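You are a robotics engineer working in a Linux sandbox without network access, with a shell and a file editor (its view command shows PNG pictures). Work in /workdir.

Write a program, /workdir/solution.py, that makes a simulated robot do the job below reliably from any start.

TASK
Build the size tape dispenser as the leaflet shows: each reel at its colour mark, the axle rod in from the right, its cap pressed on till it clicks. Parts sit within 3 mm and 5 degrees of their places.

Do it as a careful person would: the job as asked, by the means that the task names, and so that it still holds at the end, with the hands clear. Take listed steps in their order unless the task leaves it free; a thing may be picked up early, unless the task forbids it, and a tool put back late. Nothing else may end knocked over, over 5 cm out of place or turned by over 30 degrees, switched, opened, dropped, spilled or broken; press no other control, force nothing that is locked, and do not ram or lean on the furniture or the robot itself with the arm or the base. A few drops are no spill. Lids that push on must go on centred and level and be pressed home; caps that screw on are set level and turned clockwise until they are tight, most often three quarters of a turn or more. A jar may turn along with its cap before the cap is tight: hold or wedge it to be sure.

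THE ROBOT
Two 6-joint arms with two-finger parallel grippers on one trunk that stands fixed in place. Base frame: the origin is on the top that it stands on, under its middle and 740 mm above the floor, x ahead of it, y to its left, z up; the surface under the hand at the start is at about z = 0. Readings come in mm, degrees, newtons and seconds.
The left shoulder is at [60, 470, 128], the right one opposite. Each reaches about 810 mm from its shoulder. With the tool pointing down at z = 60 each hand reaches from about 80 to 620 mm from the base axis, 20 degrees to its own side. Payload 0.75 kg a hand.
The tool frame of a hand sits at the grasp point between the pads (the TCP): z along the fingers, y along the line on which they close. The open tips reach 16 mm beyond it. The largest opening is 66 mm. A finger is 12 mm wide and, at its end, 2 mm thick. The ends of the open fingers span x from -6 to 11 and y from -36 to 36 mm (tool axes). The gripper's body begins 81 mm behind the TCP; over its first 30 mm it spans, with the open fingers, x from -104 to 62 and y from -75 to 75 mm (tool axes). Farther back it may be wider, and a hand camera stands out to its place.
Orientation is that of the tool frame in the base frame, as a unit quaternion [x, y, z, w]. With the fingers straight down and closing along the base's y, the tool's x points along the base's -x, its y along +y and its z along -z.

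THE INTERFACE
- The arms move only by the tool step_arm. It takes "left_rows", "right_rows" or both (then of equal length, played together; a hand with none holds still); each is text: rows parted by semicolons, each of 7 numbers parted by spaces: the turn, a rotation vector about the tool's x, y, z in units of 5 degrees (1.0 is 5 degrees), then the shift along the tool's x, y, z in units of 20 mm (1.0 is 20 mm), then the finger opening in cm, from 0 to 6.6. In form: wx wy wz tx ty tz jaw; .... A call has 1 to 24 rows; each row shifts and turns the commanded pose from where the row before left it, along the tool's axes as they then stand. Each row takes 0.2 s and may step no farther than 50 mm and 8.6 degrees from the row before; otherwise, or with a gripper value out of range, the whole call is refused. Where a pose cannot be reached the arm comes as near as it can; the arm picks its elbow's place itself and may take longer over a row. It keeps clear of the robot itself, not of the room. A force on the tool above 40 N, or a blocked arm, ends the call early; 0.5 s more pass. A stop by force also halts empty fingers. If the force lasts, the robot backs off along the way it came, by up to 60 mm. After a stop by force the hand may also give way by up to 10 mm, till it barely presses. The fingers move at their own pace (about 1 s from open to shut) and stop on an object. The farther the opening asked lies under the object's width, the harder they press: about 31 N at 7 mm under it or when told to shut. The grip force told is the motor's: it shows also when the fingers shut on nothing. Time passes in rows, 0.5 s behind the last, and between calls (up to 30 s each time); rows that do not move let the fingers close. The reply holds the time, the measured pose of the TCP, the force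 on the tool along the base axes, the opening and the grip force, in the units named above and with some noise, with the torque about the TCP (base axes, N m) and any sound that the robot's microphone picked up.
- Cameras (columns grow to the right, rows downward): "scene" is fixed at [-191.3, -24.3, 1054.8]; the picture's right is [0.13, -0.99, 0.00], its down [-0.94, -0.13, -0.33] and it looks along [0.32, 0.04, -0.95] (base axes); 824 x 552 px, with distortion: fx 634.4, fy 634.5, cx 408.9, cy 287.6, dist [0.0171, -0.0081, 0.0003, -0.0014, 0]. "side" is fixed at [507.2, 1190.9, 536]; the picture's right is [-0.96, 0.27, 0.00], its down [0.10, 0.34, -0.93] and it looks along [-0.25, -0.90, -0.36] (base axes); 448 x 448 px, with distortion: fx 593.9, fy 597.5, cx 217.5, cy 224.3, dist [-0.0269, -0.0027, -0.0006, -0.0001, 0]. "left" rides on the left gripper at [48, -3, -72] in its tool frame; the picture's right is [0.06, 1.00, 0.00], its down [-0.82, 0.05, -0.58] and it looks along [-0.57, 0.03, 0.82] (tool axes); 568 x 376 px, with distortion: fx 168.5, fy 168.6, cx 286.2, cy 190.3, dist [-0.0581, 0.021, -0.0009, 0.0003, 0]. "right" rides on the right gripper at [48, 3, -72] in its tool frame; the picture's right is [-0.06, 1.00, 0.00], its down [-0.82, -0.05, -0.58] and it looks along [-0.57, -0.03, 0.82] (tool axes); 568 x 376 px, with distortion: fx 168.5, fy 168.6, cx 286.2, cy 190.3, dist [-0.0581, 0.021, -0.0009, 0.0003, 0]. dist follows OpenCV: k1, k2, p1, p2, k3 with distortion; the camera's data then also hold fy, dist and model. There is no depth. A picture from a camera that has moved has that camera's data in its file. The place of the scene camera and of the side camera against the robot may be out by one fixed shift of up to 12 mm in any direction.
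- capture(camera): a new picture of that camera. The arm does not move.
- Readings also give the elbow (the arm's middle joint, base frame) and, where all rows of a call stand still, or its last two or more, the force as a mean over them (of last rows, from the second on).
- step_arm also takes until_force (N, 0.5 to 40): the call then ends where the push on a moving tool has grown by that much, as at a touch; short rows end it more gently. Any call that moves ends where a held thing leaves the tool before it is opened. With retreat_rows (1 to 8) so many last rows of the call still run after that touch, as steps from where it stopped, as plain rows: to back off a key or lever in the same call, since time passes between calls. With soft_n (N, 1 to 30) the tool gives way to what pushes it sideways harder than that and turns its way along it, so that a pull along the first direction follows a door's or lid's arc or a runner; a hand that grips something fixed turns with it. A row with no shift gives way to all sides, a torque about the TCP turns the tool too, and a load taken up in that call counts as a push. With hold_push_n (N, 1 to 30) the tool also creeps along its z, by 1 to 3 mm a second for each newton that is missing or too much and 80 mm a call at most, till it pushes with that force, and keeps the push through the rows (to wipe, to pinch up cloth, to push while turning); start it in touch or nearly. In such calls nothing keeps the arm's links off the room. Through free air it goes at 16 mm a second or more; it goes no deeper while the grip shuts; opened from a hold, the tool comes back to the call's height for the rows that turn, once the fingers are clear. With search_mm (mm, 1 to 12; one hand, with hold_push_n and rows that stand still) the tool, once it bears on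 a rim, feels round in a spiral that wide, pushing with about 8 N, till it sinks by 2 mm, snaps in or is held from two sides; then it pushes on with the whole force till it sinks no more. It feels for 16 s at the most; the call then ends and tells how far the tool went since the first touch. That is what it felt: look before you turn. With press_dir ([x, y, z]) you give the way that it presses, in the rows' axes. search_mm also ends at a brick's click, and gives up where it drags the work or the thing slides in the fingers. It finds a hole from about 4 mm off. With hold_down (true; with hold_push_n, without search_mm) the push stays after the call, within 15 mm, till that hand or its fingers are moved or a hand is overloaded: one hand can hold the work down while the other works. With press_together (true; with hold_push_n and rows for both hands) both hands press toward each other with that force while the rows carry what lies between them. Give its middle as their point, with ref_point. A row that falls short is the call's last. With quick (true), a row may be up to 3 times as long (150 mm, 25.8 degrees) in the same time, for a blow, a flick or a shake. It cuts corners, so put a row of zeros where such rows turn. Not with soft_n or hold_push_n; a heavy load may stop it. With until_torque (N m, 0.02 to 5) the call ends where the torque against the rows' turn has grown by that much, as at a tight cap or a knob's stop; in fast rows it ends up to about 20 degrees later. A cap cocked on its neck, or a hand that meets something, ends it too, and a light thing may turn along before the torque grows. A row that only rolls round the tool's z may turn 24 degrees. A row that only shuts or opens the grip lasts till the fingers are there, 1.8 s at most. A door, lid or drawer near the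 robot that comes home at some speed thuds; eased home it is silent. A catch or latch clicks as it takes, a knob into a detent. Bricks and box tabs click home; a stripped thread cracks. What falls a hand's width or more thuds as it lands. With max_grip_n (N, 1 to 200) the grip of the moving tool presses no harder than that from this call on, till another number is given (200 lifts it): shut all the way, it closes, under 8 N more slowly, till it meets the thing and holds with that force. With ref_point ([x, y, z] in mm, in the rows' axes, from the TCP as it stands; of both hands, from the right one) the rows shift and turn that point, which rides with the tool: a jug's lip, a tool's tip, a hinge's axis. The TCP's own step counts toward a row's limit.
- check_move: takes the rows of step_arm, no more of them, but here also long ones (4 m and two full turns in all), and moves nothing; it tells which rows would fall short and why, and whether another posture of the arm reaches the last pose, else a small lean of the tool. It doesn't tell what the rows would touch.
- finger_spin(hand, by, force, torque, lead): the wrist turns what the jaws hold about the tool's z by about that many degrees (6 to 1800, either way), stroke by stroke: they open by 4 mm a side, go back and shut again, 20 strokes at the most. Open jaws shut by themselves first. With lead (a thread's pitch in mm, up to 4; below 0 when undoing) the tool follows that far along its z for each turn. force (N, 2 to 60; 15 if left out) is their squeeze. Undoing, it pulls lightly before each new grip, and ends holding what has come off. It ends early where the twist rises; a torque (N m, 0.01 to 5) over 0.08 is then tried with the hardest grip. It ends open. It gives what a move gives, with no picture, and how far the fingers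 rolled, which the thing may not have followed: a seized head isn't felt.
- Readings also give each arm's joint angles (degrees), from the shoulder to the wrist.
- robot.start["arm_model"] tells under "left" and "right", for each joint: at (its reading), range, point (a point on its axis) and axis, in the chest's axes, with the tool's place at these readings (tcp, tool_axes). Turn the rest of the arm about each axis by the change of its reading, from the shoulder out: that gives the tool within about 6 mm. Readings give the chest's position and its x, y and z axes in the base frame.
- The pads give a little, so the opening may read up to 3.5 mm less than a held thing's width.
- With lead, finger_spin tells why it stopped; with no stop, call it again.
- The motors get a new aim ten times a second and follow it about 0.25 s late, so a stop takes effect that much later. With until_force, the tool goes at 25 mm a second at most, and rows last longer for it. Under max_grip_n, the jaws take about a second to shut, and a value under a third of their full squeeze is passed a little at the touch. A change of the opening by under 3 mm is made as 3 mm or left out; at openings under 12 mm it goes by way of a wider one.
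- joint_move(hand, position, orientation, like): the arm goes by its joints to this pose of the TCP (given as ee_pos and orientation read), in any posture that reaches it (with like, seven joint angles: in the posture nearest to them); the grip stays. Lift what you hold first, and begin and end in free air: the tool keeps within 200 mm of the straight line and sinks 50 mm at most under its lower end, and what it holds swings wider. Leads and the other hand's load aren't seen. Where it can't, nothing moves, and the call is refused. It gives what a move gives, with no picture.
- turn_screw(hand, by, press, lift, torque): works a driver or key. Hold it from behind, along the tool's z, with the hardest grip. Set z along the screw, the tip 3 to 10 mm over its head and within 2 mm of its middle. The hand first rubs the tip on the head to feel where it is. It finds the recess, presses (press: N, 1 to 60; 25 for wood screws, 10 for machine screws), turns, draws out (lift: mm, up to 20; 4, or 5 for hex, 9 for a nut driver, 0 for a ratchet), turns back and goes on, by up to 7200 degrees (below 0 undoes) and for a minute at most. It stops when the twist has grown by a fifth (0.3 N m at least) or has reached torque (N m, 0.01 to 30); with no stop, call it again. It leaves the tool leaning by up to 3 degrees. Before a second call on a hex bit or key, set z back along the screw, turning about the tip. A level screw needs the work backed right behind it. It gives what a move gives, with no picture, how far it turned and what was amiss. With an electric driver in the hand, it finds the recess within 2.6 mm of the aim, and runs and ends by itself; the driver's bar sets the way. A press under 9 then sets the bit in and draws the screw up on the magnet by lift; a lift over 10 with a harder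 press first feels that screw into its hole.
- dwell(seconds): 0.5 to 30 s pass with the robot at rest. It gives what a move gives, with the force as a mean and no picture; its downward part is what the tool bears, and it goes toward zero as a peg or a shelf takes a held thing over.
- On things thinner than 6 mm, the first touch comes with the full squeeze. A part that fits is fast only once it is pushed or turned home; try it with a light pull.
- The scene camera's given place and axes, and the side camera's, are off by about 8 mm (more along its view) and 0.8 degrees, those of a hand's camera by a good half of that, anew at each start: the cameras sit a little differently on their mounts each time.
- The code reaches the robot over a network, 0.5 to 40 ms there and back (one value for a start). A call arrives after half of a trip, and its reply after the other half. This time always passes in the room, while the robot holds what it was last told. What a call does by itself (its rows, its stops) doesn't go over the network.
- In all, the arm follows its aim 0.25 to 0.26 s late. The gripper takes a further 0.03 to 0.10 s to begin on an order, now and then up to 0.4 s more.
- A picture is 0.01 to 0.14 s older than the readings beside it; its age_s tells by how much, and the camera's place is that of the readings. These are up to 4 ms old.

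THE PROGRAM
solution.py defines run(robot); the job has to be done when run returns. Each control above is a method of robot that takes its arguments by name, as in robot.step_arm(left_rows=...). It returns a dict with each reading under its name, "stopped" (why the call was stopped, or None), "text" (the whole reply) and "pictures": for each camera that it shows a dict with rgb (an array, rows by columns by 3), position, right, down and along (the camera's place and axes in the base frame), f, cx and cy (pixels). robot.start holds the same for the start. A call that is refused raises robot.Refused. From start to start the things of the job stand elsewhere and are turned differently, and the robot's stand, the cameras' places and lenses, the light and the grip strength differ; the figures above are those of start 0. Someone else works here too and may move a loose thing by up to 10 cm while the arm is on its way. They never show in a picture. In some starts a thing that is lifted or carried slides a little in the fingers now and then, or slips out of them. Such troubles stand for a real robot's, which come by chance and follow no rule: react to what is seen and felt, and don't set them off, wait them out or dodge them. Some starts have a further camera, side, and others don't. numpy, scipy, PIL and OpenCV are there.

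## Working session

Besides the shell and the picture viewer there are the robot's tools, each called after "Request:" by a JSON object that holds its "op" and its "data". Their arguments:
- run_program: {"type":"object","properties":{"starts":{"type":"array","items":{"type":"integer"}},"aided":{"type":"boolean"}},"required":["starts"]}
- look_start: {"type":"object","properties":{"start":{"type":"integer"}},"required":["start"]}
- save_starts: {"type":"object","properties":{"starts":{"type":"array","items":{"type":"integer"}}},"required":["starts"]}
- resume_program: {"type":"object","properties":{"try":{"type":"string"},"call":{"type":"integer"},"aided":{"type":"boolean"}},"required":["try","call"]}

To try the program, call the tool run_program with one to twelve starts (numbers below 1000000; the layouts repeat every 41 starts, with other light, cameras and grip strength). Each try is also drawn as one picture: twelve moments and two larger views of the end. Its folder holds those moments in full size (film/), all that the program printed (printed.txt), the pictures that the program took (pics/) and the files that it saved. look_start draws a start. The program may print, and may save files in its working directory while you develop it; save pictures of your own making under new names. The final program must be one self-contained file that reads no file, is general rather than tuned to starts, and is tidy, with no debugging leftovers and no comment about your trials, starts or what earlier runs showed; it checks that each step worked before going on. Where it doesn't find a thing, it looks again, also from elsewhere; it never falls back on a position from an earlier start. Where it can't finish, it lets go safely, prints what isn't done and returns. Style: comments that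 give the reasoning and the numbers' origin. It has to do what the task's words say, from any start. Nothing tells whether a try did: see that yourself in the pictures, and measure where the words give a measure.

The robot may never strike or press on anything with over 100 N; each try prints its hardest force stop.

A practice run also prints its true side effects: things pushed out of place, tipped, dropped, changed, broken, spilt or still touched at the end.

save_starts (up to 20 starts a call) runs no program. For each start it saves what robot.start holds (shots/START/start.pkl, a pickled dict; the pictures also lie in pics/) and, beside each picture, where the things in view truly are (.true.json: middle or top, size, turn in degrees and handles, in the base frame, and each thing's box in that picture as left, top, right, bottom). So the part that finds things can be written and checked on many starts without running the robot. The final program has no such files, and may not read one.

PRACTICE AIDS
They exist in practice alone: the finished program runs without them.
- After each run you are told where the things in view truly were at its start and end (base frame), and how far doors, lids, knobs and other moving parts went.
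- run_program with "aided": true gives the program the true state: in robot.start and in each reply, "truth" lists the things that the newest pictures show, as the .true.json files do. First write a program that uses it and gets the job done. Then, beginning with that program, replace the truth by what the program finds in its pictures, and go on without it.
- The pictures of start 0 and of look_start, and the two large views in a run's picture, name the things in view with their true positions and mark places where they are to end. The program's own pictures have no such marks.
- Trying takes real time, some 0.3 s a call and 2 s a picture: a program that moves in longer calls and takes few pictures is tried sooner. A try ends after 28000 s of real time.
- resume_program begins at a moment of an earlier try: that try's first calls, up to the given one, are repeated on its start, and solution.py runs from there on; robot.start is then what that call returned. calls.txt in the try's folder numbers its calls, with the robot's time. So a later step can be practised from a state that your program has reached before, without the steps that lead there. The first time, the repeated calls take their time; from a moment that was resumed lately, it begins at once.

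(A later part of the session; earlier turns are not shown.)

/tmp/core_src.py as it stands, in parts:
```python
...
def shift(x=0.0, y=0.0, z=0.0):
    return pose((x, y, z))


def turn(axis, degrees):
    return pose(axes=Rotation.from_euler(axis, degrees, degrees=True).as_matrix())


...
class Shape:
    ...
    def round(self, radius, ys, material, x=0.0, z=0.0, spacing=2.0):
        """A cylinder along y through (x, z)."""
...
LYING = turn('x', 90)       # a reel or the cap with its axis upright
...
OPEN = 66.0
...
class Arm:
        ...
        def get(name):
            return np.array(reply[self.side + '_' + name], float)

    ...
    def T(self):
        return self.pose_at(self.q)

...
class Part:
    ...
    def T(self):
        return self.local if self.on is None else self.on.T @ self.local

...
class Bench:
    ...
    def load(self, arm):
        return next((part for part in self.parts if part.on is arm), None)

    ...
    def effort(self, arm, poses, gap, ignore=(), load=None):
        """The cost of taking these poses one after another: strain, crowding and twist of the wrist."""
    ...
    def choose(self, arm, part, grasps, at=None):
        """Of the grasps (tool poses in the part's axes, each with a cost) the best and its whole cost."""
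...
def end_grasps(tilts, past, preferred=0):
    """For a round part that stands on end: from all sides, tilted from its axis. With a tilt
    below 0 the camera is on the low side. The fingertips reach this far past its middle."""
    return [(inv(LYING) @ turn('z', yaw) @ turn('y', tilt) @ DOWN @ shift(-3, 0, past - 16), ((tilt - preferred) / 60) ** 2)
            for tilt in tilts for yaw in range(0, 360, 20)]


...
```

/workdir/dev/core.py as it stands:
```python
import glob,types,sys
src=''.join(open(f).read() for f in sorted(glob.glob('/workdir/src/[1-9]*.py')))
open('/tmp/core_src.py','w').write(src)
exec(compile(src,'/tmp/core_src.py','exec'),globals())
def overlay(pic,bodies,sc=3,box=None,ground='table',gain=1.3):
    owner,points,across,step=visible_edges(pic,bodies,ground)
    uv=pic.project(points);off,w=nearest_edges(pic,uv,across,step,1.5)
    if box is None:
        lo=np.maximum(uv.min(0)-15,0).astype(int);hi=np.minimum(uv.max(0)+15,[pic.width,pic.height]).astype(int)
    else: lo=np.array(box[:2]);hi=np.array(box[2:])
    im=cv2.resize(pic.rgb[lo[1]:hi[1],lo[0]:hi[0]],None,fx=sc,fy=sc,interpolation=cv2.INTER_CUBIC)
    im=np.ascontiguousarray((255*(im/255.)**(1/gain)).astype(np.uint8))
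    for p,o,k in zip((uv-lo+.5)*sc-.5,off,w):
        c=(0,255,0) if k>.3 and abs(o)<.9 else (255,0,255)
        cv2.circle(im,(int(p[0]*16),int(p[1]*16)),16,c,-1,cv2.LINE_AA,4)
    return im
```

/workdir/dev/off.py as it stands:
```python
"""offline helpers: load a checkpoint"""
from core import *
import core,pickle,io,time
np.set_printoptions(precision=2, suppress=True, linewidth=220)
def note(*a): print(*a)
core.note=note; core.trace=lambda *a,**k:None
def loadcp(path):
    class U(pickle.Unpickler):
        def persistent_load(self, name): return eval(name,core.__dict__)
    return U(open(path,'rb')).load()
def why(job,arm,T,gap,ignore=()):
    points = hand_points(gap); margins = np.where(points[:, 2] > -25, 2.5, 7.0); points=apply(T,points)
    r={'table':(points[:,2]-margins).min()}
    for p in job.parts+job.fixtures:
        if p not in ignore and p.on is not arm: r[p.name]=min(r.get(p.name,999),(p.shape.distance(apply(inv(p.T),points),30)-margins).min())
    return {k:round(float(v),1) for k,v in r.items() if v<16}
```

View /workdir/start0/pics/000_scene.png

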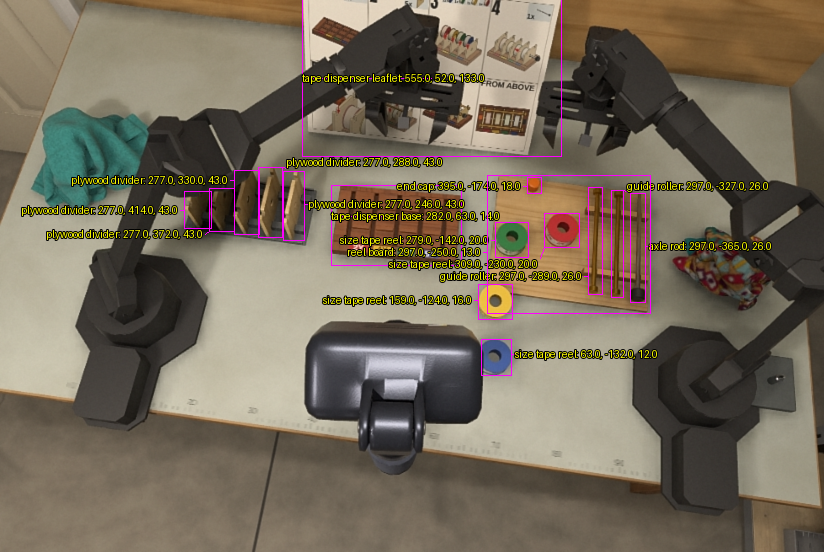

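```bash
cd /workdir && cp -r src /tmp/src_ctx5 && ls runs/026_start0 | head -40 && ls runs/026_start4 runs/026_start1 | head -60 && ls shots | wc -l && cat dev/layouts.py dev/common.py | head -90
```

```text
calls.txt
cp_0095_survey.pkl
cp_0123_div.pkl
cp_0154_div.pkl
cp_0186_div.pkl
cp_0233_div.pkl
cp_0262_div.pkl
cp_0344_red.pkl
cp_0395_yellow.pkl
cp_0448_green.pkl
cp_0499_blue.pkl
film
film.png
log.txt
pics
printed.txt
solution.py
tr
runs/026_start1:
calls.txt
cp_0056_survey.pkl
cp_0085_div.pkl
cp_0114_div.pkl
cp_0143_div.pkl
cp_0172_div.pkl
cp_0229_div.pkl
cp_0311_red.pkl
cp_0360_yellow.pkl
cp_0412_green.pkl
cp_0463_blue.pkl
cp_0503_rod1.pkl
cp_0525_rod2.pkl
film
film.png
log.txt
pics
printed.txt
solution.py
tr

runs/026_start4:
calls.txt
cp_0056_survey.pkl
cp_0090_div.pkl
cp_0125_div.pkl
cp_0166_div.pkl
cp_0247_div.pkl
cp_0346_div.pkl
cp_0422_red.pkl
cp_0473_yellow.pkl
cp_0548_green.pkl
cp_0602_blue.pkl
cp_0645_rod1.pkl
cp_0667_rod2.pkl
film
film.png
log.txt
pics
printed.txt
solution.py
tr
40
import sys; sys.path.insert(0,'/workdir/dev')
from common import *
def layout(s):
    d={}
    for t in truth(s): d.setdefault(t['name'],[]).append(t)
    return d
if __name__=='__main__':
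  for s in range(40):
    d=layout(s)
    b=d['tape dispenser base'][0]
    dv=d['plywood divider']
    f=lambda t:'(%d,%d)'%tuple(t['centre'][:2])
    print(s,f(b),int(b['yaw']+90),'H',(int(np.mean([t['centre'][0] for t in dv])),int(np.mean([t['centre'][1] for t in dv]))),int(dv[0]['yaw']+90),'R',''.join(f(t)+('t' if t['tilt'] else '') for t in d['size tape reel']),'C',''.join(f(t) for t in d.get('end cap',[])),'rod',f(d['axle rod'][0]),'L',''.join(f(t) for t in d.get('tape dispenser leaflet',[])))
import pickle,numpy as np,cv2,json,glob
from PIL import Image
def load(s): return pickle.load(open(f'/workdir/shots/{s}/start.pkl','rb'))
def truth(s):
    T={}
    for f in sorted(glob.glob(f'/workdir/shots/{s}/pics/*.true.json')):
        for x in json.load(open(f))['things']:
            T[(x['name'],tuple(x.get('centre',[0])))]=x
    return list(T.values())
def proj(p,P):
    P=np.asarray(P,float)-p['position']
    x=P@p['right'];y=P@p['down'];z=P@p['along']
    x=x/z;y=y/z
    k1,k2,p1,p2,k3=p['dist'];r2=x*x+y*y
    g=1+k1*r2+k2*r2*r2+k3*r2**3
    return np.stack([p['f']*(x*g+2*p1*x*y+p2*(r2+2*x*x))+p['cx'],p['fy']*(y*g+p1*(r2+2*y*y)+2*p2*x*y)+p['cy']],-1)
def rect(p,o,u,v,w,h,res):
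    U,V=np.meshgrid(np.arange(0,w,res),np.arange(0,h,res))
    P=np.asarray(o,float)+U[...,None]*np.asarray(u,float)+V[...,None]*np.asarray(v,float)
    uv=proj(p,P).astype(np.float32)
    return cv2.remap(p['rgb'],uv[...,0],uv[...,1],cv2.INTER_CUBIC)
def mont(ims,nc,path,sc=1.0,lab=None):
    ims=[cv2.resize(i,None,fx=sc,fy=sc,interpolation=cv2.INTER_CUBIC if sc>1 else cv2.INTER_AREA) if sc!=1 else i.copy() for i in ims]
    H=max(i.shape[0] for i in ims);W=max(i.shape[1] for i in ims)
    out=np.zeros((H*((len(ims)+nc-1)//nc),W*nc,3),np.uint8)
    for k,i in enumerate(ims):
        i=np.ascontiguousarray(i)
        cv2.putText(i,str(lab[k] if lab else k),(3,16),0,0.6,(255,255,0),1)
        out[k//nc*H:k//nc*H+i.shape[0],k%nc*W:k%nc*W+i.shape[1]]=i
    Image.fromarray(out).save('/workdir/v/'+path)
def crop(im,x0,y0,x1,y1,sc,gain=1.0,grid=20):
    c=cv2.resize(im[y0:y1,x0:x1],None,fx=sc,fy=sc,interpolation=cv2.INTER_CUBIC)
    c=np.ascontiguousarray((255*(c/255.)**(1/gain)).astype(np.uint8))
    if grid:
        for x in range(-(-x0//grid)*grid,x1,grid):
            X=int((x-x0+0.5)*sc); cv2.line(c,(X,0),(X,8),(0,255,255),1); cv2.putText(c,str(x),(X-12,20),0,0.35,(0,255,255),1)
        for y in range(-(-y0//grid)*grid,y1,grid):
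            Y=int((y-y0+0.5)*sc); cv2.line(c,(0,Y),(8,Y),(0,255,255),1); cv2.putText(c,str(y),(10,Y+4),0,0.35,(0,255,255),1)
    return c
def save(im,n): Image.fromarray(im).save('/workdir/v/'+n)
from scipy.spatial.transform import Rotation as Rot
from scipy.optimize import least_squares
from scipy.ndimage import map_coordinates,gaussian_filter
np.set_printoptions(precision=2,suppress=True,linewidth=200)
def campose(p):
    T=np.eye(4);T[:3,:3]=Rot.from_matrix(np.c_[p['right'],p['down'],p['along']]).as_matrix();T[:3,3]=p['position'];return T
def withpose(p,T):
    q=dict(p);q['right'],q['down'],q['along']=T[:3,:3].T;q['position']=T[:3,3];return q
def delta(x):
    T=np.eye(4);T[:3,:3]=Rot.from_rotvec(np.radians(x[3:6])).as_matrix();T[:3,3]=x[:3];return T
def pnp(p,P,uv,T0=None):
    T0=campose(p) if T0 is None else T0
    r=least_squares(lambda x:(proj(withpose(p,T0@delta(x)),P)-uv).ravel(),np.zeros(6))
    return withpose(p,T0@delta(r.x)),r
def ticks(im,x0,y0,res,sx=1,sy=1,step=10):
    im=np.ascontiguousarray(im)
    for v in range(-600,600,step):
        X=int(round((v-x0)*sx/res));Y=int(round((v-y0)*sy/res))
        if 0<=X<im.shape[1]: cv2.line(im,(X,0),(X,8),(0,255,255),1); cv2.putText(im,str(v),(X-10,20),0,0.35,(0,255,255),1)
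        if 0<=Y<im.shape[0]: cv2.line(im,(0,Y),(8,Y),(0,255,255),1); cv2.putText(im,str(v),(10,Y+4),0,0.35,(0,255,255),1)
    return im
def plot(series,xl,yl,size=(300,260),title=''):
    W,H=size;im=np.full((H,W,3),255,np.uint8)
    X=lambda x:int(np.clip((x-xl[0])/(xl[1]-xl[0]),0,1)*(W-1));Y=lambda y:int((1-np.clip((y-yl[0])/(yl[1]-yl[0]),0,1))*(H-1))
    for f in np.linspace(0,1,7):
        x=xl[0]+f*(xl[1]-xl[0]);y=yl[0]+f*(yl[1]-yl[0])
        cv2.line(im,(X(x),0),(X(x),H),(215,215,215));cv2.line(im,(0,Y(y)),(W,Y(y)),(215,215,215))
        cv2.putText(im,'%.3g'%x,(X(x)+1,H-3),0,.3,(0,0,0));cv2.putText(im,'%.3g'%y,(1,Y(y)-2),0,.3,(0,0,0))
    for (x,y),col in zip(series,[(255,0,0),(0,150,0),(0,0,255),(200,0,200),(0,170,170),(150,100,0)]*5):
        for a,b in zip(x,y): cv2.circle(im,(X(a),Y(b)),2,col,-1)
    cv2.putText(im,title,(50,14),0,.4,(0,0,0));return im
```

```bash
cd /workdir && for s in 0 2 4 9 16; do echo "== $s"; grep -h "seated" runs/026_start$s/log.txt | sed 's/.*seated//' | awk -F']' '{print $1"]"}' | tr -s ' ' | tr '\n' ' '; echo; done; sed -n '/checkpoint blue/,$p' runs/026_start0/log.txt | tr -s ' ' | cut -c1-170 | head -50
```

```text
== 0
 [-1.6 0.09 -1.09 -0.51 -1.07 0.11]  [-0.59 -0.01 0.38 0.01 0.15 0.07]  [-0.18 0.02 -0.23 -0.08 -0.2 0.07]  [-0.67 0.04 0.32 -0.3 0.2 0.01]  [-0.06 -0.01 0.63 0.24 0.5 -0.1 ]  [ 0.6 -0.01 1.76 -1.14 0. -0.01]  [ 0.41 -1.63 1.83 -0.71 -0. -0.15]  [-0.28 -0.63 1.3 -0.78 0. 0.31]  [ 0.76 0.57 0.66 0.67 -0. 0.47] 
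== 2
 [-0.73 0.03 0.01 0.24 0.1 -0.02]  [-0.04 -0.02 -0.66 0.05 -0.13 0.04]  [-0.44 -0.02 0.23 0.23 0.03 0.02]  [-0.24 0. 0.28 0.04 0.44 -0.02]  [-0.35 0.04 0.63 -0.23 -0.05 0.03]  [-0.6 -0.22 1.75 -0.67 -0. -0.52]  [-0. 0.19 2.07 0.8 0. -0.17]  [1.08 0.52 1.48 0.14 0. 0.13]  [-0.51 0.45 1.56 0.58 -0. -0.09]  [ 0.54 1.68 -0.24 0.16 -0. 0.07]  [ 0.33 -1.06 -1.62 0.08 0. 0.13]  [ 0.21 0.71 -0.87 0.07 0. 0.05] 
== 4
 [ 0.02 0.06 0.28 -0.06 0.25 -0.17]  [-0.27 -0.02 0.32 0.24 0.43 -0.04]  [-0.06 0.05 0.59 0.03 0.01 -0.18]  [-0.19 0.02 0.71 0.1 0.25 0. ]  [-0.7 -0. 0.21 0.3 0.01 -0.07]  [-0.02 0.23 2.26 -0.71 0. -0.28]  [-0.22 -0.16 1.36 -1.3 -0. -0.06]  [ 0.5 0.87 1.36 -0.69 -0. 0.33]  [-0.68 -0.22 1.52 1.04 -0. -0.05] 
== 9
 [-0.06 0.02 0.24 -0.19 0.28 -0.06]  [-0.51 -0.04 0.37 0.32 0.18 -0.08]  [ 0.18 -0.04 2.06 -0. -1.04 0.24]  [-0.19 0.04 2.81 0.01 -0.78 0.07]  [-0.52 0.03 0.11 -0.19 -0.07 0.09]  [-0.15 -0.22 2.04 -0.88 -0. -0.05]  [ 0.67 -0.1 1.25 0.18 0. 0.01]  [ 0.48 -1.29 0.83 0.38 -0. -0.21]  [-0.71 0.31 1.35 0.23 -0. -0.35]  [ 0.4 3.25 -0.26 -0.54 0. -0.46]  [-0.67 0.34 0.25 0.18 0. -0.42]  [ 3.76 -0.4 -0.24 -0.22 -0. 0.3 ] 
== 16
 [-0.04 0.01 -0.63 0.02 0.31 -0.07]  [-0.05 -0.01 0.17 0.09 0.44 0. ]  [-0.26 -0. 0.21 0.28 0.3 -0.07]  [-0.15 0.02 0.61 0.06 0.45 0.16]  [-0.06 -0.02 0.29 0.07 0.29 0.05]  [-0.37 0.2 0.85 -1.16 0. 0.18]  [ 0.7 0.72 1.39 0.71 0. -0.01]  [ 0.69 -0.37 0.86 0.24 -0. 0. ]  [-0.05 -0. 1.53 0.82 -0. -0.12]  [-0.25 1.79 -0.18 0.29 -0. -0.06]  [ 3.74 1.41 -1.05 -0.35 -0.01 0.63]  [3.66 1.38 0.6 0.66 0.01 0.39] 
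[499 693s] checkpoint blue
[505 708s] #80 base BAS228/74 DIV1/100 DIV119/89 DIV171/80 red155/89
[509 714s] #81 board+rod BOA168/89 ROD192/55 ROL91/76 ROL146/52
[513 718s] took rod 7.00
[520 728s] #82 base BAS223/75 DIV1/100 DIV107/88 DIV171/81 red157/90
[522 731s] #83 rod ROD174/77
[522 731s] hold [ 0.08 -0.87 0.43 1.05 0. -0.16] [0.09 0.16 0.54 0.41 0. 0.1 ]
[527 734s] #84 base BAS219/73 DIV112/90 DIV175/80 red156/90
[527 734s] pushed 10 [ 2.19 3.88 -1.42 -0.73 0.34 -0.24] base [ 0.09 0.41 -0.1 -0. -0.02 0.09] [ -7.7 -10.3 -1.4]
[530 738s] #85 base BAS222/73 DIV1/100 DIV112/90 DIV169/81 red155/91
[532 741s] #86 rod ROD180/75
[532 741s] hold [ 0.07 -0.13 0.4 2.68 0. 0.08] [0.08 0.17 0.53 0.32 0. 0.09]
[537 745s] #87 base BAS216/74 DIV2/100 DIV124/90 DIV167/82 red157/89
[537 745s] pushed 10 [ 0.09 4.12 1.59 -1.14 0.39 -0.51] base [ 0.31 1.78 0.2 0.06 -0.04 0.14] [ -7.6 -10.7 0.2]
[540 750s] #88 base BAS226/31 DIV1/0 DIV109/10 DIV171/7 red158/3
[540 750s] #89 base BAS204/69 DIV26/76 DIV162/88 DIV154/75 red166/84 yel74/81
[540 750s] pushed 56 [-6.55 38.46 3.03 -1.18 0.34 -1.78] base [ 2.06 18.35 0.08 0.57 -0.33 1.61] [-5.5 -9.6 -1.4]
[544 759s] #90 base BAS202/67 DIV31/90 DIV163/89 DIV140/81 red170/88 yel98/85
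[544 759s] pushed 56 [-2.48 47. -1.41 -1.24 0.12 -0.94] base [ 1.19 5.02 0.08 -0.07 0.13 0.81] [ -7.5 -11.9 -1.5]
[547 765s] #91 base BAS210/40 DIV39/0 DIV161/71 DIV125/84 red206/71 yel129/33
[547 765s] pushed 98 [-13.49 90.88 -3.6 -0.89 0.29 -5.4 ] base [ 8.96 2.07 -0.46 -0.45 -0.1 4.53] [ -9.1 -16.3 -2.5]
[550 770s] #92 base BAS206/23 DIV32/12 DIV160/19 DIV123/15 red178/28 yel90/11
[550 770s] #93 base BAS239/23 DIV8/25 DIV152/11 DIV154/74 DIV74/98 red119/78 yel161/21 gre1/0
[550 770s] spot base []
[550 770s] TROUBLE the base is not where it was
[552 783s] base [406 134 14] y-94 t0; divider [417 218 48] y-94 t0; divider [412 176 48] y-94 t0; divider [409 134 48] y-95 t0; divider [406 96 52] y-94 t6; divider [401 
```

```bash
cd /workdir && sed -n '/^\[166 .*checkpoint div/,/^\[247 .*checkpoint div/p' runs/026_start4/log.txt | tr -s ' ' | cut -c1-150 | head -60
```

```text
[166 226s] checkpoint div
[170 232s] #30 holder+divider HOL432/89 DIV108/100 DIV172/95
[176 239s] took divider 5.10
[183 247s] #31 base+divider BAS365/76 DIV100/80 DIV163/84 DIV125/58 DIV57/42
[183 247s] off 4.17 [-1.23 -0.55 29.19 -0.03 -1.27 0.01]
[186 251s] #32 base+divider BAS357/68 DIV70/87 DIV145/84 DIV135/59 DIV55/38
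[186 251s] off 0.93 [ 0.32 0.43 18.45 0.22 -0.02 0.05]
[194 259s] miss 0.64 [ 0.58 -0.8 13.82 -0.23 -0.18 -0.02] [ 0.09 -0.29 13.34 -0.09 -0.12 -0.12]
[197 261s] #33 base+divider BAS345/73 DIV71/85 DIV147/82 DIV133/58 DIV55/45
[197 261s] off 0.95 [-0.47 0.02 18.03 0.1 -0.27 -0.16]
[203 268s] miss 1.13 [ 0.77 -2.51 14.1 -0.38 -0.3 -0.09] [-0.81 -0.59 10.18 0.28 0.31 -0.24]
[206 270s] #34 base+divider BAS338/74 DIV66/86 DIV141/81 DIV129/56 DIV52/46
[206 270s] off 1.33 [ 0.08 -0.39 16.96 0.07 -0.23 -0.19]
[212 277s] miss 0.71 [ 0.08 -1.42 13.72 -0.4 -0.4 -0.12] [-0.95 -0.13 11.7 0.09 -0.08 -0.04]
[215 279s] #35 base+divider BAS335/74 DIV78/85 DIV150/80 DIV131/55 DIV55/45
[215 279s] off 1.04 [ 0.57 -0.78 20.2 -0.01 -0.13 0.03]
[219 285s] miss 0.65 [ 0.27 0.79 13.39 -0.37 -0.17 0.23] [-0.83 0.89 10.77 -0.22 0.16 0.28]
[222 286s] #36 base+divider BAS356/68 DIV66/87 DIV144/83 DIV126/54 DIV56/55
[222 286s] off 1.47 [ 0.68 0.27 17.54 0.21 -0.3 -0.05]
[227 293s] miss 0.76 [ 0.63 -2.72 14.89 -0.4 -0.24 -0.09] [ 0.73 -2.26 14.89 -0.3 -0.26 0.01]
[230 294s] #37 base+divider BAS330/75 DIV68/86 DIV148/79 DIV129/54 DIV57/50
[230 294s] off 1.82 [ 0.85 -1.12 17.45 0.08 -0.25 -0.05]
[234 300s] miss 0.68 [ 0.09 0.78 12. -0.01 -0.13 0.2 ] [-0.48 1.27 10.31 -0.01 -0.03 0.14]
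[237 302s] #38 base+divider BAS372/68 DIV71/87 DIV150/82 DIV133/57 DIV60/50
[237 302s] off 1.82 [-0.85 1.59 19.72 0.05 -0.08 0. ]
[241 308s] miss 0.63 [-0.21 0.72 9.85 -0.09 -0.01 0.03] [-1.16 0.81 7.86 0.06 0.16 -0.04]
[242 309s] down [-1.44 -1.05 2.61 -0.21 0.19 0.07] [ 0. -3.9 14.2]
[247 313s] #39 base+divider BAS445/66 DIV141/68 DIV163/79 DIV125/64 DIV88/87
[247 313s] seated [-0.19 0.02 0.71 0.1 0.25 0. ] [1.15 0.44 1.43 0.84 1.18 0.26]
[247 313s] checkpoint div
```

```bash
cd /workdir/dev && cat > final.py <<'EOF'
"""final.py run : true offsets of the parts from their places in the base, from the last trace's truth"""
import sys,glob,pickle,numpy as np
def offsets(truth):
    b=[e for e in truth if e['name'].endswith('base')][0]
    a=np.radians(b['yaw']+90);R=np.array([[np.cos(a),np.sin(a)],[-np.sin(a),np.cos(a)]])
    out={}
    for e in truth:
        n=e['name'].split()[-1]
        if n in('divider','reel','rod','cap','roller'):
            p=R@(np.array(e['centre'][:2])-b['centre'][:2])
            out.setdefault(n,[]).append((round(p[0],1),round(p[1],1),e['centre'][2],e.get('tilt',0)))
    return {k:sorted(v,key=lambda t:t[1] if k!='roller' else t[0]) for k,v in out.items()}
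if __name__=='__main__':
  for d in sorted(glob.glob('/workdir/runs/%s*'%sys.argv[1])):
    t=pickle.load(open(sorted(glob.glob(d+'/tr/*.pkl'))[-1],'rb'))['truth']
    print(d[-12:])
    for k,v in offsets(t).items(): print('   ',k,' '.join('(%g %g %g t%g)'%x for x in v))
EOF
python final.py 026_start16; python final.py 026_start9;python final.py 026_start2; python -c "
import pickle,glob
t=pickle.load(open(sorted(glob.glob('/workdir/runs/026_start16/tr/*.pkl'))[-1],'rb'))['truth']
print(t[0]);print(t[-1])"; tail -22 ../runs/026_start16/log.txt | tr -s ' ' | cut -c1-170
```

```text
/026_start16
    divider (3.9 -84.9 48 t0) (4 -42.8 48 t0) (4.1 -0.7 48 t0) (4.1 41.4 48 t0) (4.2 83.5 48 t0)
    reel (3.5 -63.9 50 t90) (4.5 -21.7 50 t90) (4.7 19.4 50 t90) (3.6 63.4 49 t90)
    rod (4.3 -3.7 49 t90)
    roller (-32.2 1.8 77 t90) (41.2 -1.1 77 t90)
    cap (4.2 97.5 49 t90)
s/026_start9
    divider (5.6 -83.4 48 t0) (4.8 -41.3 48 t0) (5 0.7 48 t0) (5.2 42.8 48 t0) (4.3 82.9 48 t3)
    reel (3.7 -62.3 50 t90) (4.8 -22.3 49 t90) (4.9 17.8 49 t90) (4.3 62.9 49 t90)
    rod (4.9 -2.3 49 t90)
    roller (-32.1 -0.3 77 t90) (42.1 0.8 77 t90)
    cap (5.2 99.9 49 t90)
s/026_start2
    divider (4 -83.6 48 t0) (3.5 -42.1 48 t0) (3.1 0.5 48 t0) (3.8 42.9 48 t0) (3.1 83.5 48 t1)
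    reel (4.6 -60.5 50 t90) (3.9 -19.9 50 t90) (2.5 21.9 50 t90) (2.9 63.3 49 t90)
    rod (3.5 -3.6 49 t90)
    roller (-33.2 1.2 77 t90) (41.3 -1.5 77 t90)
    cap (3.3 97.7 49 t90)
{'name': 'tape dispenser base', 'centre': [331.0, -16.0, 14.0], 'size': [220.0, 128.0, 27.0], 'yaw': -94.0, 'tilt': 0, 'foot_top_z': [0.0, 27.0]}
{'name': 'tape dispenser leaflet', 'centre': [585.0, 25.0, 133.0], 'size': [420.0, 193.0, 265.0], 'yaw': -88.0, 'tilt': 0, 'foot_top_z': [0.0, 265.0]}
[615 846s] seated [-0.25 1.79 -0.18 0.29 -0. -0.06]
[615 846s] checkpoint cap
[617 855s] roller 1.43 0 [ 0. -18. 11.5 127.28 -127.28 -0. ]
[622 862s] #94 board+roller BOA124/80 ROL191/60 ROL119/48
[629 869s] took roller 7.10
[636 878s] #95 base+roller BAS160/74 DIV109/91 DIV127/95 DIV39/97 DIV8/62 DIV24/83 red3/0 gre106/87 blu136/95 ROD7/14 ROL91/54
[636 878s] hold [-0.01 0.3 -0.01 -0.06 0. -0.14]
[639 884s] miss 0.88 [-0.4 0.64 7.93 0.24 -0.13 0.22] [-0.53 0.2 1.58 0.23 -0.2 0.22]
[644 888s] #96 base+roller BAS202/69 DIV112/88 DIV127/90 DIV94/85 DIV48/77 DIV51/82 red21/38 yel17/47 gre148/88 blu144/88 ROD8/25 ROL99/52
[644 888s] seated [ 3.74 1.41 -1.05 -0.35 -0.01 0.63] [0.38 0.78 1.88 1.5 0. 0.32]
[644 888s] checkpoint roller
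[644 888s] roller 1.39 0 [ 0. 24. 11.5 127.28 -127.28 -0. ]
[648 897s] #97 board+roller BOA112/60 ROL155/69
[652 902s] took roller 7.10
[659 911s] #98 base+roller BAS200/75 DIV125/85 DIV111/90 DIV31/90 DIV8/75 yel108/80 gre145/93 blu45/91 ROD6/16 ROL79/96 ROL111/55
[659 911s] hold [ 0.16 0.4 -0.06 0.19 -0. -0.01]
[663 916s] #99 base+roller BAS189/78 DIV116/82 DIV110/86 DIV26/88 DIV5/80 yel106/83 gre149/92 blu58/93 ROD6/16 ROL80/96 ROL101/59
[663 916s] hold [ 0.04 0.24 -0.09 0.02 0. 0.04]
[668 923s] miss 0.87 [ 0.07 1.1 5.79 0.44 -0.12 -0.09] [-0.41 0.97 -0.91 0.09 0.16 -0.04]
[673 927s] #100 base+roller BAS212/69 DIV125/82 DIV111/86 DIV66/77 DIV48/87 red18/44 yel118/87 gre145/97 blu4/100 ROD8/25 ROL80/95 ROL83/49
[673 927s] seated [3.66 1.38 0.6 0.66 0.01 0.39] [0.28 2.98 2.57 1.64 0. 0.31]
[673 927s] checkpoint roller
```

```bash
cd /workdir/dev && cat > hist.py <<'EOF'
import sys,glob,pickle,numpy as np
from final import offsets
for run in sys.argv[2:]:
  print(run);last=None
  for f in sorted(glob.glob('/workdir/runs/%s/tr/*.pkl'%run)):
    t=pickle.load(open(f,'rb'))
    try: o=offsets(t['truth'])
    except Exception: continue
    v=[r[1] for r in o.get(sys.argv[1],[]) if abs(r[0]-4)<(5 if sys.argv[1]!='roller' else 45) and 40<r[2]<(53 if sys.argv[1]!='roller' else 80) and abs(r[1])<110]
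    if last is None or len(v)!=len(last) or (len(v) and np.abs(np.subtract(v,last)).max()>0.9): print('  ',f[-7:-4],t['tag'],[float(x) for x in v]);last=v
EOF
python hist.py reel 026_start9 026_start2 026_start16
```

```text
026_start9
   001 calib []
   050 base+red reel [62.9]
   057 base+yellow reel [21.8, 62.9]
   064 base+green reel [-22.3, 21.8, 62.9]
   071 base+blue reel [-62.3, -22.3, 21.8, 62.9]
   080 base+rod [-62.3, -22.3, 17.8, 62.9]
026_start2
   001 calib []
   047 base+red reel [63.3]
   054 base+yellow reel [21.9, 63.3]
   061 base+green reel [-20.0, 21.9, 63.3]
   068 base+blue reel [-62.3, -20.0, 21.9, 63.3]
   102 base+roller [-60.5, -19.9, 21.9, 63.3]
026_start16
   001 calib []
   049 base+red reel [64.4]
   056 base+yellow reel [22.4, 64.4]
   063 base+green reel [-20.7, 22.4, 64.4]
   070 base+blue reel [-62.9, -20.7, 22.4, 64.4]
   079 base+rod [-62.9, -20.7, 20.4, 64.4]
   093 base+cap [-63.9, -21.7, 19.4, 63.4]
```

```bash
cd /workdir/dev && python - <<'EOF'
import pickle,glob
from final import offsets
for n in range(73,84):
    t=pickle.load(open('/workdir/runs/026_start9/tr/%03d.pkl'%n,'rb'))
    b=[e for e in t['truth'] if e['name'].endswith('base')][0]
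    o=offsets(t['truth'])
    print(n,t['tag'],b['centre'],b['yaw'],[(float(r[0]),float(r[1]),r[2],r[3]) for r in o['reel']+o.get('rod',[])],[(r[2],r[3]) for r in o['divider']])
EOF
sed -n '/checkpoint blue/,/checkpoint rod2/p' ../runs/026_start9/log.txt | grep -v '#' | tr -s ' ' | cut -c1-170; python tv.py 026_start9 79 80 -r
```

```text
73 board+rod [281.0, 4.0, 14.0] -87.0 [(3.7, -62.3, 50.0, 90), (4.8, -22.3, 49.0, 90), (5.1, 21.8, 49.0, 90), (4.3, 62.9, 49.0, 90), (1.3, -414.6, 26.0, 90)] [(48.0, 0), (48.0, 0), (48.0, 0), (48.0, 0), (48.0, 0)]
74 base [281.0, 4.0, 14.0] -87.0 [(3.7, -62.3, 50.0, 90), (4.8, -22.3, 49.0, 90), (5.1, 21.8, 49.0, 90), (4.3, 62.9, 49.0, 90), (4.5, -201.5, 53.0, 90)] [(48.0, 0), (48.0, 0), (48.0, 0), (48.0, 0), (48.0, 0)]
75 rod [281.0, 4.0, 14.0] -87.0 [(3.7, -62.3, 50.0, 90), (4.8, -22.3, 49.0, 90), (5.1, 21.8, 49.0, 90), (4.3, 62.9, 49.0, 90), (3.4, -202.5, 53.0, 91)] [(48.0, 0), (48.0, 0), (48.0, 0), (48.0, 0), (48.0, 0)]
76 base [281.0, 4.0, 14.0] -87.0 [(3.7, -62.3, 50.0, 90), (4.8, -22.3, 49.0, 90), (5.1, 21.8, 49.0, 90), (4.3, 62.9, 49.0, 90), (5.5, -181.5, 54.0, 91)] [(48.0, 4), (48.0, 0), (48.0, 0), (48.0, 0), (48.0, 0)]
77 base [281.0, 4.0, 14.0] -87.0 [(3.7, -62.3, 50.0, 90), (4.8, -22.3, 49.0, 90), (5.1, 21.8, 49.0, 90), (4.3, 62.9, 49.0, 90), (4.9, -136.4, 54.0, 91)] [(49.0, 4), (48.0, 0), (48.0, 0), (48.0, 0), (48.0, 0)]
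78 base [281.0, 4.0, 14.0] -87.0 [(3.7, -62.3, 50.0, 90), (4.8, -22.3, 49.0, 90), (5.1, 21.8, 49.0, 90), (4.3, 62.9, 49.0, 90), (4.1, -93.3, 53.0, 92)] [(49.0, 4), (48.0, 0), (48.0, 0), (48.0, 0), (48.0, 0)]
79 base [281.0, 4.0, 14.0] -87.0 [(3.7, -62.3, 50.0, 90), (4.8, -22.3, 49.0, 90), (5.1, 21.8, 49.0, 90), (4.3, 62.9, 49.0, 90), (5.3, -71.4, 52.0, 92)] [(48.0, 4), (48.0, 0), (48.0, 3), (48.0, 0), (48.0, 0)]
80 base+rod [281.0, 4.0, 14.0] -87.0 [(3.7, -62.3, 50.0, 90), (4.8, -22.3, 49.0, 90), (4.9, 17.8, 50.0, 90), (4.3, 62.9, 49.0, 90), (5.2, -73.4, 49.0, 88)] [(48.0, 0), (48.0, 0), (48.0, 4), (48.0, 0), (48.0, 0)]
81 base [281.0, 4.0, 14.0] -87.0 [(3.7, -62.3, 50.0, 90), (4.8, -22.3, 49.0, 90), (4.9, 17.8, 49.0, 90), (4.3, 62.9, 49.0, 90), (5.5, -48.4, 50.0, 89)] [(48.0, 4), (48.0, 0), (48.0, 0), (48.0, 3), (48.0, 0)]
82 base [281.0, 4.0, 14.0] -87.0 [(3.7, -62.3, 50.0, 90), (4.8, -22.3, 49.0, 90), (4.9, 17.8, 49.0, 90), (4.3, 62.9, 49.0, 90), (4.7, -25.3, 49.0, 90)] [(48.0, 3), (48.0, 0), (48.0, 0), (48.0, 1), (48.0, 0)]
83 base [281.0, 4.0, 14.0] -87.0 [(3.7, -62.3, 50.0, 90), (4.8, -22.3, 49.0, 90), (4.9, 17.8, 49.0, 90), (4.3, 62.9, 49.0, 90), (4.6, -8.3, 49.0, 90)] [(48.0, 3), (48.0, 0), (48.0, 0), (48.0, 3), (48.0, 0)]
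[462 619s] checkpoint blue
[478 646s] took rod 7.00
[487 659s] hold [ 0.17 -0.28 -0.11 0.08 0. -0.05] [0.09 0.15 0.55 0.32 0. 0.1 ]
[493 664s] pushed 10 [ 0.51 7.57 1.27 0.01 -0.01 0.13] base [-0.22 -0.08 0.13 -0.02 -0.02 -0.07] [-4.6 -7.1 -2.1]
[496 669s] pushed 56 [ 0.5 53.15 2.41 0.06 -0.2 -0.06] base [-0.07 -0.04 -0.08 -0.02 0.04 -0.04] [-4.6 -9. -1.2]
[499 674s] pushed 98 [-0.06 95.41 1.31 -0.16 -0.17 -0.01] base [0.05 0.02 0.19 0. 0. 0.05] [-5.4 -9.3 -0.9]
[502 678s] pushed 120 [ 0.36 118.09 0.65 -0.37 -0.39 -0.08] base [ 0.05 -0.05 0.06 0.01 -0.01 0.01] [-4.3 -8.2 -1.2]
[505 684s] checkpoint rod1
[510 689s] rod [ 0.05 -6.07 -0.15 0.03 0. 0.01]
[514 693s] pushed 140 141.03 base [ 0.09 -1.56 -0.55 -0.76 -0.47 -0.32] [-4.6 -3.8 2.2]
[517 697s] pushed 165 164.49 base [ 0.13 -0.02 0.01 0.04 0.1 0.03] [-4.5 -5.9 1.1]
[520 701s] pushed 182.00 181.37 base [-0.09 0.01 -0.01 -0.06 -0.14 -0.04] [-5.2 -5.2 0.3]
[523 705s] pushed 189.00 188.51 base [-0.05 0.04 -0.03 0.05 -0.05 0.02] [-4.8 -6.4 0.2]
[525 708s] rod [ 0. 0. 0. 0. -0. 0.]
[526 709s] checkpoint rod2
```

```bash
cd /workdir/dev && python layouts.py | sed 's/H (.*R /R /; s/rod.*L/L/' | awk '{print}' | cut -c1-140; ls ../runs/026_start1/pics | head -20 | tr '\n' ' '
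```

```text
0 (282,63) 3 R (309,-230)(159,-124)t(279,-142)(63,-132) C (395,-174) L (555,52)
1 (281,75) 7 R (309,-230)(197,-132)(309,-148)(225,-230) C (545,-183) L (533,71)
2 (279,19) 9 R (296,-285)(165,-178)t(302,-203)(212,-279) C (472,-306) L (538,23)
3 (337,0) 0 R (359,-280)(292,-162)(399,-186)(275,-280) C (546,-251) L (581,9)
4 (337,50) 0 R (348,-227)(270,-140)(424,-122)(264,-222) C (558,-209) L 
5 (328,25) 4 R (359,-280)(275,-198)(359,-198)(110,-212) C (421,-303) L (596,13)
6 (278,-61) -6 R (309,-330)(225,-248)(384,-247)(225,-330) C (483,-411) L 
7 (281,-43) 12 R (309,-330)(185,-210)t(309,-248)(225,-330) C (439,-305) L (541,-50)
8 (287,50) 0 R (309,-230)(217,-123)(339,-113)(225,-230) C (463,-168) L (542,80)
9 (282,4) 3 R (312,-275)(34,-153)(309,-193)(215,-262) C (372,-253) L (550,-19)
10 (336,19) -9 R (363,-275)(149,-201)(363,-193)(277,-219) C (458,-287) L (593,11)
11 (337,4) 0 R (359,-280)(275,-198)(359,-198)(275,-280) C (520,-268) L (577,26)
12 (334,5) 13 R (346,-283)(251,-184)(328,-182)(262,-289) C (436,-226) L (601,-15)
13 (337,0) 0 R (371,-286)(67,-192)(345,-205)(147,-195) C (430,-264) L (590,-10)
14 (337,0) 0 R (359,-280)(205,-106)(400,-168)(86,-169) C (425,-282) L (605,-17)
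15 (278,26) 1 R (309,-280)(170,-194)t(282,-150)t(56,-201) C (408,-294) L (555,22)
16 (331,-17) -4 R (354,-277)(266,-198)(425,-189)(270,-280) C (615,-257) L (585,25)
17 (331,24) 2 R (359,-280)(194,-92)(359,-198)(268,-262) C (495,-256) L (588,10)
18 (280,73) -5 R (309,-230)(219,-106)t(343,-106)t(225,-230) C (522,-226) L (542,23)
19 (285,4) -1 R (307,-279)(129,-119)(283,-181)(223,-277) C (399,-263) L 
20 (330,12) 10 R (355,-277)(305,-189)(423,-162)(272,-273) C (442,-289) L 
21 (333,-15) 0 R (350,-278)(260,-202)(362,-195)(266,-284) C (572,-244) L (599,30)
22 (337,0) 0 R (359,-280)(201,-151)(367,-181)(219,-243)t C (456,-243) L 
23 (336,20) -5 R (350,-286)(269,-172)(349,-204)(266,-287) C (485,-297) L (600,30)
24 (334,21) 1 R (359,-280)(205,-128)(359,-198)(275,-280) C (499,-267) L (592,-1)
25 (278,-10) 2 R (309,-280)(225,-198)(317,-174)(225,-280) C (450,-296) L 
26 (337,0) 0 R (359,-280)(176,-164)(359,-198)(275,-280) C (442,-271) L (595,-8)
27 (331,76) 7 R (347,-226)(256,-151)(339,-144)(263,-233) C (506,-271) L (589,45)
28 (330,14) 26 R (358,-285)(242,-213)(343,-197)(275,-290) C (455,-264) L (597,-4)
29 (335,12) -3 R (359,-280)(308,-161)(430,-169)(275,-280) C (564,-242) L (585,14)
30 (328,17) 6 R (359,-280)(217,-219)t(330,-178)(94,-234) C (432,-240) L (598,-13)
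31 (278,44) -18 R (297,-226)(214,-143)(298,-144)(213,-225) C (517,-264) L (519,33)
32 (337,0) 0 R (359,-280)(96,-121)(359,-198)(111,-318) C (420,-273) L (600,16)
33 (337,0) 0 R (359,-280)(275,-198)(401,-178)(275,-280) C (561,-256) L (603,2)
34 (331,16) -7 R (357,-277)(270,-160)(392,-183)(273,-269) C (453,-269) L (600,-3)
35 (329,6) -2 R (367,-284)(279,-186)(361,-168)(283,-286) C (426,-305) L (603,-22)
36 (330,-9) -1 R (359,-280)(275,-198)(359,-198)(99,-304) C (456,-268) L (583,9)
37 (328,-8) 2 R (359,-280)(290,-175)(399,-181)(275,-280) C (540,-300) L (604,-16)
38 (287,0) 0 R (309,-280)(96,-138)(320,-173)(225,-280) C (370,-287) L (544,-7)
39 (335,20) -6 R (352,-284)(174,-122)(353,-168)(269,-288) C (452,-261) L (588,19)
000_left.json 000_left.png 000_right.json 000_right.png 000_scene.json 000_scene.png 000_side.json 000_side.png 006_scene.json 006_scene.png 010_left.json 010_left.png 014_left.json 014_left.png 018_left.json 018_left.png 022_left.json 022_left.png 025_left.json 025_left.png 
```

View /workdir/runs/026_start1/pics/006_scene.png

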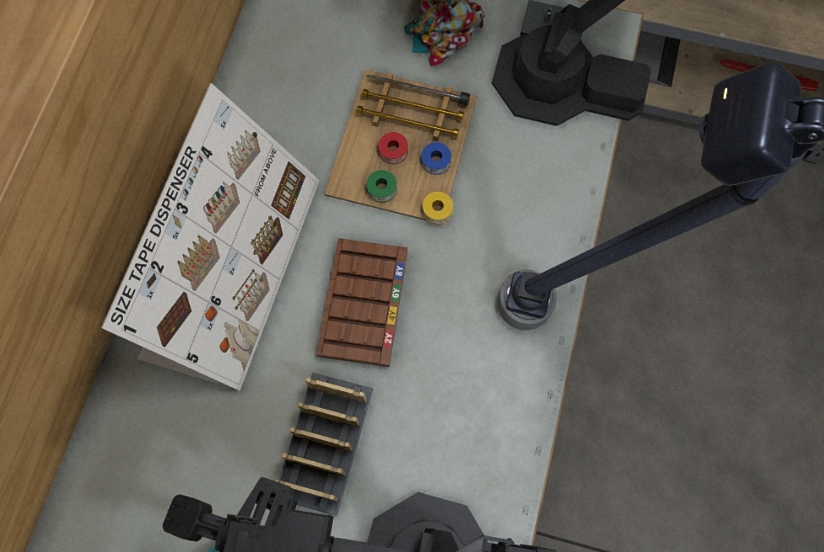

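```bash
cd /workdir/dev && python - <<'EOF'
from off import *
job=loadcp('/workdir/runs/026_start4/cp_0667_rod2.pkl')
cap=job.cap;print(cap.T[:3,3],job.base.T[:2,3],job.fixtures[-1].T[:2,3])
height=10
slanted, anyhow = end_grasps([-46], height - 7, -46), end_grasps([0, -15, 15, -30, 30, -46], height - 6.5)
for a in job.arms: print(a.side, job.choose(a,cap,anyhow)[1], job.choose(a,cap,slanted)[1])
for x in range(110,430,50):
    print(x,' '.join('%5.1f'%job.choose(job.left,cap,slanted,shift(x,y,10)@LYING)[1] for y in range(-100,301,50)),'|',' '.join('%5.1f'%min(job.effort(job.right,[shift(x,y,10)@turn('z',w)@LYING@anyhow[0][0]],OPEN) for w in range(0,360,30)) for y in range(-100,301,50)))
EOF
tail -12 ../runs/026_start4/log.txt | cut -c1-200
```

```text
[ 545.  -207.5   10. ] [332.6   56.55] [490.  50.]
left inf inf
right 1.1600517939073876 1.0135204978170156
110   1.0   1.0   1.0   1.1   1.1   1.1   1.1   1.1   1.3 |   0.6   0.8   inf   0.6   0.8   inf   inf   inf   inf
160   1.0   1.2   1.4   1.2   1.1   1.1   1.1   1.1   1.1 |   0.6   0.6   0.6   0.6   1.0   inf   inf   inf   inf
210   1.6   1.2   1.1   1.1   1.1   1.1   1.1   1.1   1.1 |   0.6   0.6   0.6   0.6   1.7   inf   inf   inf   inf
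260   inf   1.7   2.0   inf   inf   2.0   1.6   inf   2.1 |   inf   0.6   inf   inf   inf   inf   inf   inf   inf
310   inf   inf   inf   inf   inf   inf   2.4   inf   inf |   inf   inf   inf   inf   inf   inf   inf   inf   inf
360   inf   inf   inf   inf   inf   inf   2.1   inf   inf |   inf   inf   inf   inf   inf   inf   inf   inf   inf
410   inf   inf   inf   inf   inf   inf   1.4   1.2   1.1 |   inf   0.7   inf   inf   inf   inf   inf   inf   inf
[664 860s] pushed 189.00 188.90 base [-0.05 -0.2  -0.42  0.45 -0.   -0.06] [-5.4 -6.8  0.6]
[666 863s]   #102 base+rod BAS185/77 DIV27/48 DIV4/100 ROD6/100
[666 863s] rod [ 0.    0.33  0.01 -0.    0.    0.  ]
[667 865s] checkpoint rod2
[675 882s] spot cap [(0.38, array([ 559. , -207.5]), 0)]
[675 882s]   #103 cap+board BOA96/77 CAP40/100
[675 882s] sight cap [ 558.22 -206.79    8.96] [0.   0.01 1.  ] [0.88 1.95 0.87 6.6  0.   6.58]
[680 888s] took cap 20.50
[683 890s]   #104 cap CAP32/100
[683 890s] hold [-0.2   1.01  0.18  0.36  0.    0.13] [0.24 1.   0.6  4.83 0.   0.97]
[683 890s] TROUBLE there is no free place for the cap
[685 896s] base [333  55  14] y-89 t0; divider [336 139  48] y-89 t0; divider [337  97  48] y-89 t0; divider [338  55  48] y-89 t0; divider [338  13  48] y-89 t0; divider [339 -29  48] y-89 t0; reel [
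```

```bash
cd /workdir/dev && python - <<'EOF'
import pickle,glob
from final import offsets
for run,a,b in (('026_start0',82,92),('026_start2',0,0),('026_start16',0,0),('026_start4',0,0),('026_start1',0,0)):
  print(run)
  for n in range(a,b) if a else range(60,105):
    try: t=pickle.load(open('/workdir/runs/%s/tr/%03d.pkl'%(run,n),'rb'))
    except Exception: break
    b=[e for e in t['truth'] if e['name'].endswith('base')][0]
    o=offsets(t['truth'])
    if 'rod' in o and -215<o['rod'][0][1]<-60: print(n,t['tag'],[int(v) for v in b['centre'][:2]],b['yaw'],[(float(r[0]),float(r[1]),r[2],r[3]) for r in o.get('rod',[])],[e['yaw'] for e in t['truth'] if e['name'].endswith('rod')],' '.join('%d/%d'%(r[2],r[3]) for r in o['divider'] if abs(r[1])<100))
EOF
```

```text
026_start0
82 base [377, 45] -104.0 [(5.4, -203.7, 55.0, 90)] [-14.0] 53/7 48/0 48/0 48/0 48/0
83 rod [377, 45] -104.0 [(5.4, -203.7, 54.0, 90)] [-13.0] 53/7 48/0 48/0 48/0 48/0
84 base [377, 46] -103.0 [(4.9, -185.7, 51.0, 90)] [-13.0] 54/11 48/0 48/0 48/0 48/0
85 base [377, 46] -103.0 [(4.1, -204.3, 50.0, 89)] [-14.0] 53/7 48/0 48/0 48/0 48/0
86 rod [377, 46] -103.0 [(4.1, -204.3, 50.0, 89)] [-14.0] 53/7 48/0 48/0 48/0 48/0
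87 base [378, 48] -103.0 [(3.9, -185.9, 52.0, 91)] [-13.0] 54/11 48/0 48/0 48/0 48/0
88 base [384, 65] -102.0 [(-0.5, -151.4, 54.0, 88)] [-14.0] 54/7 48/3 48/0 48/0 48/0
89 base [384, 65] -102.0 [(-0.5, -151.4, 54.0, 88)] [-14.0] 54/7 48/3 48/0 48/0 48/0
90 base [386, 69] -101.0 [(2.2, -142.2, 51.0, 86)] [-12.0] 53/7 48/8 48/0 48/0 48/0
91 base [400, 112] -96.0 [(-6.4, -140.4, 51.0, 86)] [-13.0] 52/5 49/9 48/0 48/0 48/0
026_start2
71 base [280, 19] -81.0 [(7.4, -202.7, 53.0, 90)] [9.0] 48/0 48/0 48/0 48/0 48/0
72 rod [280, 19] -81.0 [(6.4, -202.5, 53.0, 90)] [9.0] 48/0 48/0 48/0 48/0 48/0
73 base [280, 19] -81.0 [(8.1, -185.5, 54.0, 90)] [9.0] 48/6 48/0 48/0 48/0 48/0
74 base [280, 19] -81.0 [(7.1, -204.6, 54.0, 90)] [9.0] 48/0 48/0 48/0 48/0 48/0
75 rod [280, 19] -81.0 [(7.1, -204.6, 54.0, 90)] [9.0] 48/0 48/0 48/0 48/0 48/0
76 base [280, 19] -81.0 [(6.1, -185.2, 55.0, 90)] [9.0] 48/6 48/0 48/0 48/0 48/0
77 base [280, 19] -81.0 [(4.1, -204.2, 52.0, 90)] [9.0] 48/0 48/0 48/0 48/0 48/0
78 rod [280, 19] -81.0 [(4.1, -204.2, 52.0, 90)] [9.0] 48/0 48/0 48/0 48/0 48/0
79 base [280, 19] -81.0 [(5.1, -179.0, 50.0, 91)] [10.0] 48/3 48/0 48/0 48/0 48/0
80 base [280, 19] -81.0 [(4.2, -133.3, 50.0, 89)] [9.0] 48/0 48/2 48/0 48/0 48/0
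81 base [280, 19] -81.0 [(4.7, -91.9, 50.0, 89)] [9.0] 48/0 48/3 48/2 48/0 48/0
82 base [280, 19] -81.0 [(4.2, -69.5, 50.0, 89)] [9.0] 48/0 48/0 48/3 48/0 48/0
83 base+rod [280, 19] -81.0 [(4.2, -69.5, 49.0, 89)] [9.0] 48/0 48/0 48/2 48/0 48/0
026_start16
73 base [331, -17] -94.0 [(3.1, -202.3, 54.0, 90)] [-4.0] 48/0 48/0 48/0 48/0 48/0
74 rod [331, -17] -94.0 [(3.1, -202.3, 53.0, 90)] [-4.0] 48/0 48/0 48/0 48/0 48/0
75 base [331, -17] -94.0 [(2.7, -181.3, 53.0, 91)] [-4.0] 48/4 48/0 48/0 48/0 48/0
76 base [331, -17] -94.0 [(4.4, -134.0, 53.0, 92)] [-4.0] 48/3 48/0 48/0 48/0 48/0
77 base [331, -17] -94.0 [(2.5, -93.1, 52.0, 92)] [-4.0] 48/4 48/2 48/0 48/0 48/0
78 base [331, -17] -94.0 [(4.0, -70.9, 51.0, 92)] [-4.0] 48/4 48/0 48/3 48/0 48/0
79 base+rod [331, -17] -94.0 [(3.1, -73.0, 49.0, 88)] [-4.0] 48/0 48/0 48/3 48/0 48/0
026_start4
91 base [333, 55] -89.0 [(4.5, -203.1, 54.0, 90)] [1.0] 48/0 48/0 48/0 48/0 48/0
92 rod [333, 55] -89.0 [(4.5, -203.1, 54.0, 90)] [1.0] 48/0 48/0 48/0 48/0 48/0
93 base [333, 55] -89.0 [(3.8, -181.1, 52.0, 90)] [1.0] 48/0 48/0 48/0 48/0 48/0
94 base [333, 55] -89.0 [(3.6, -136.1, 51.0, 91)] [1.0] 48/0 48/0 48/0 48/0 48/0
95 base [333, 55] -89.0 [(4.4, -94.1, 51.0, 91)] [1.0] 48/0 48/0 48/0 48/0 48/0
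96 base [333, 55] -89.0 [(4.7, -72.1, 50.0, 90)] [1.0] 48/0 48/0 48/3 48/0 48/0
97 base+rod [333, 55] -89.0 [(4.7, -72.1, 49.0, 89)] [1.0] 48/0 48/0 48/2 48/0 48/0
026_start1
74 base [281, 75] -83.0 [(2.4, -201.8, 51.0, 90)] [7.0] 48/0 48/0 48/0 48/0 48/0
75 rod [281, 75] -83.0 [(2.4, -201.8, 50.0, 90)] [7.0] 48/0 48/0 48/0 48/0 48/0
76 base [281, 75] -83.0 [(5.1, -180.0, 53.0, 91)] [7.0] 48/0 48/0 48/0 48/0 48/0
77 base [281, 75] -83.0 [(4.6, -134.6, 51.0, 91)] [7.0] 48/3 48/0 48/0 48/0 48/0
78 base [281, 75] -83.0 [(4.9, -91.3, 50.0, 91)] [7.0] 48/4 48/3 48/2 48/0 48/0
79 base [281, 75] -83.0 [(5.5, -70.2, 50.0, 90)] [7.0] 48/2 48/0 48/3 48/0 48/0
80 base+rod [281, 75] -83.0 [(4.5, -70.1, 49.0, 89)] [7.0] 48/0 48/0 48/2 48/0 48/0
```

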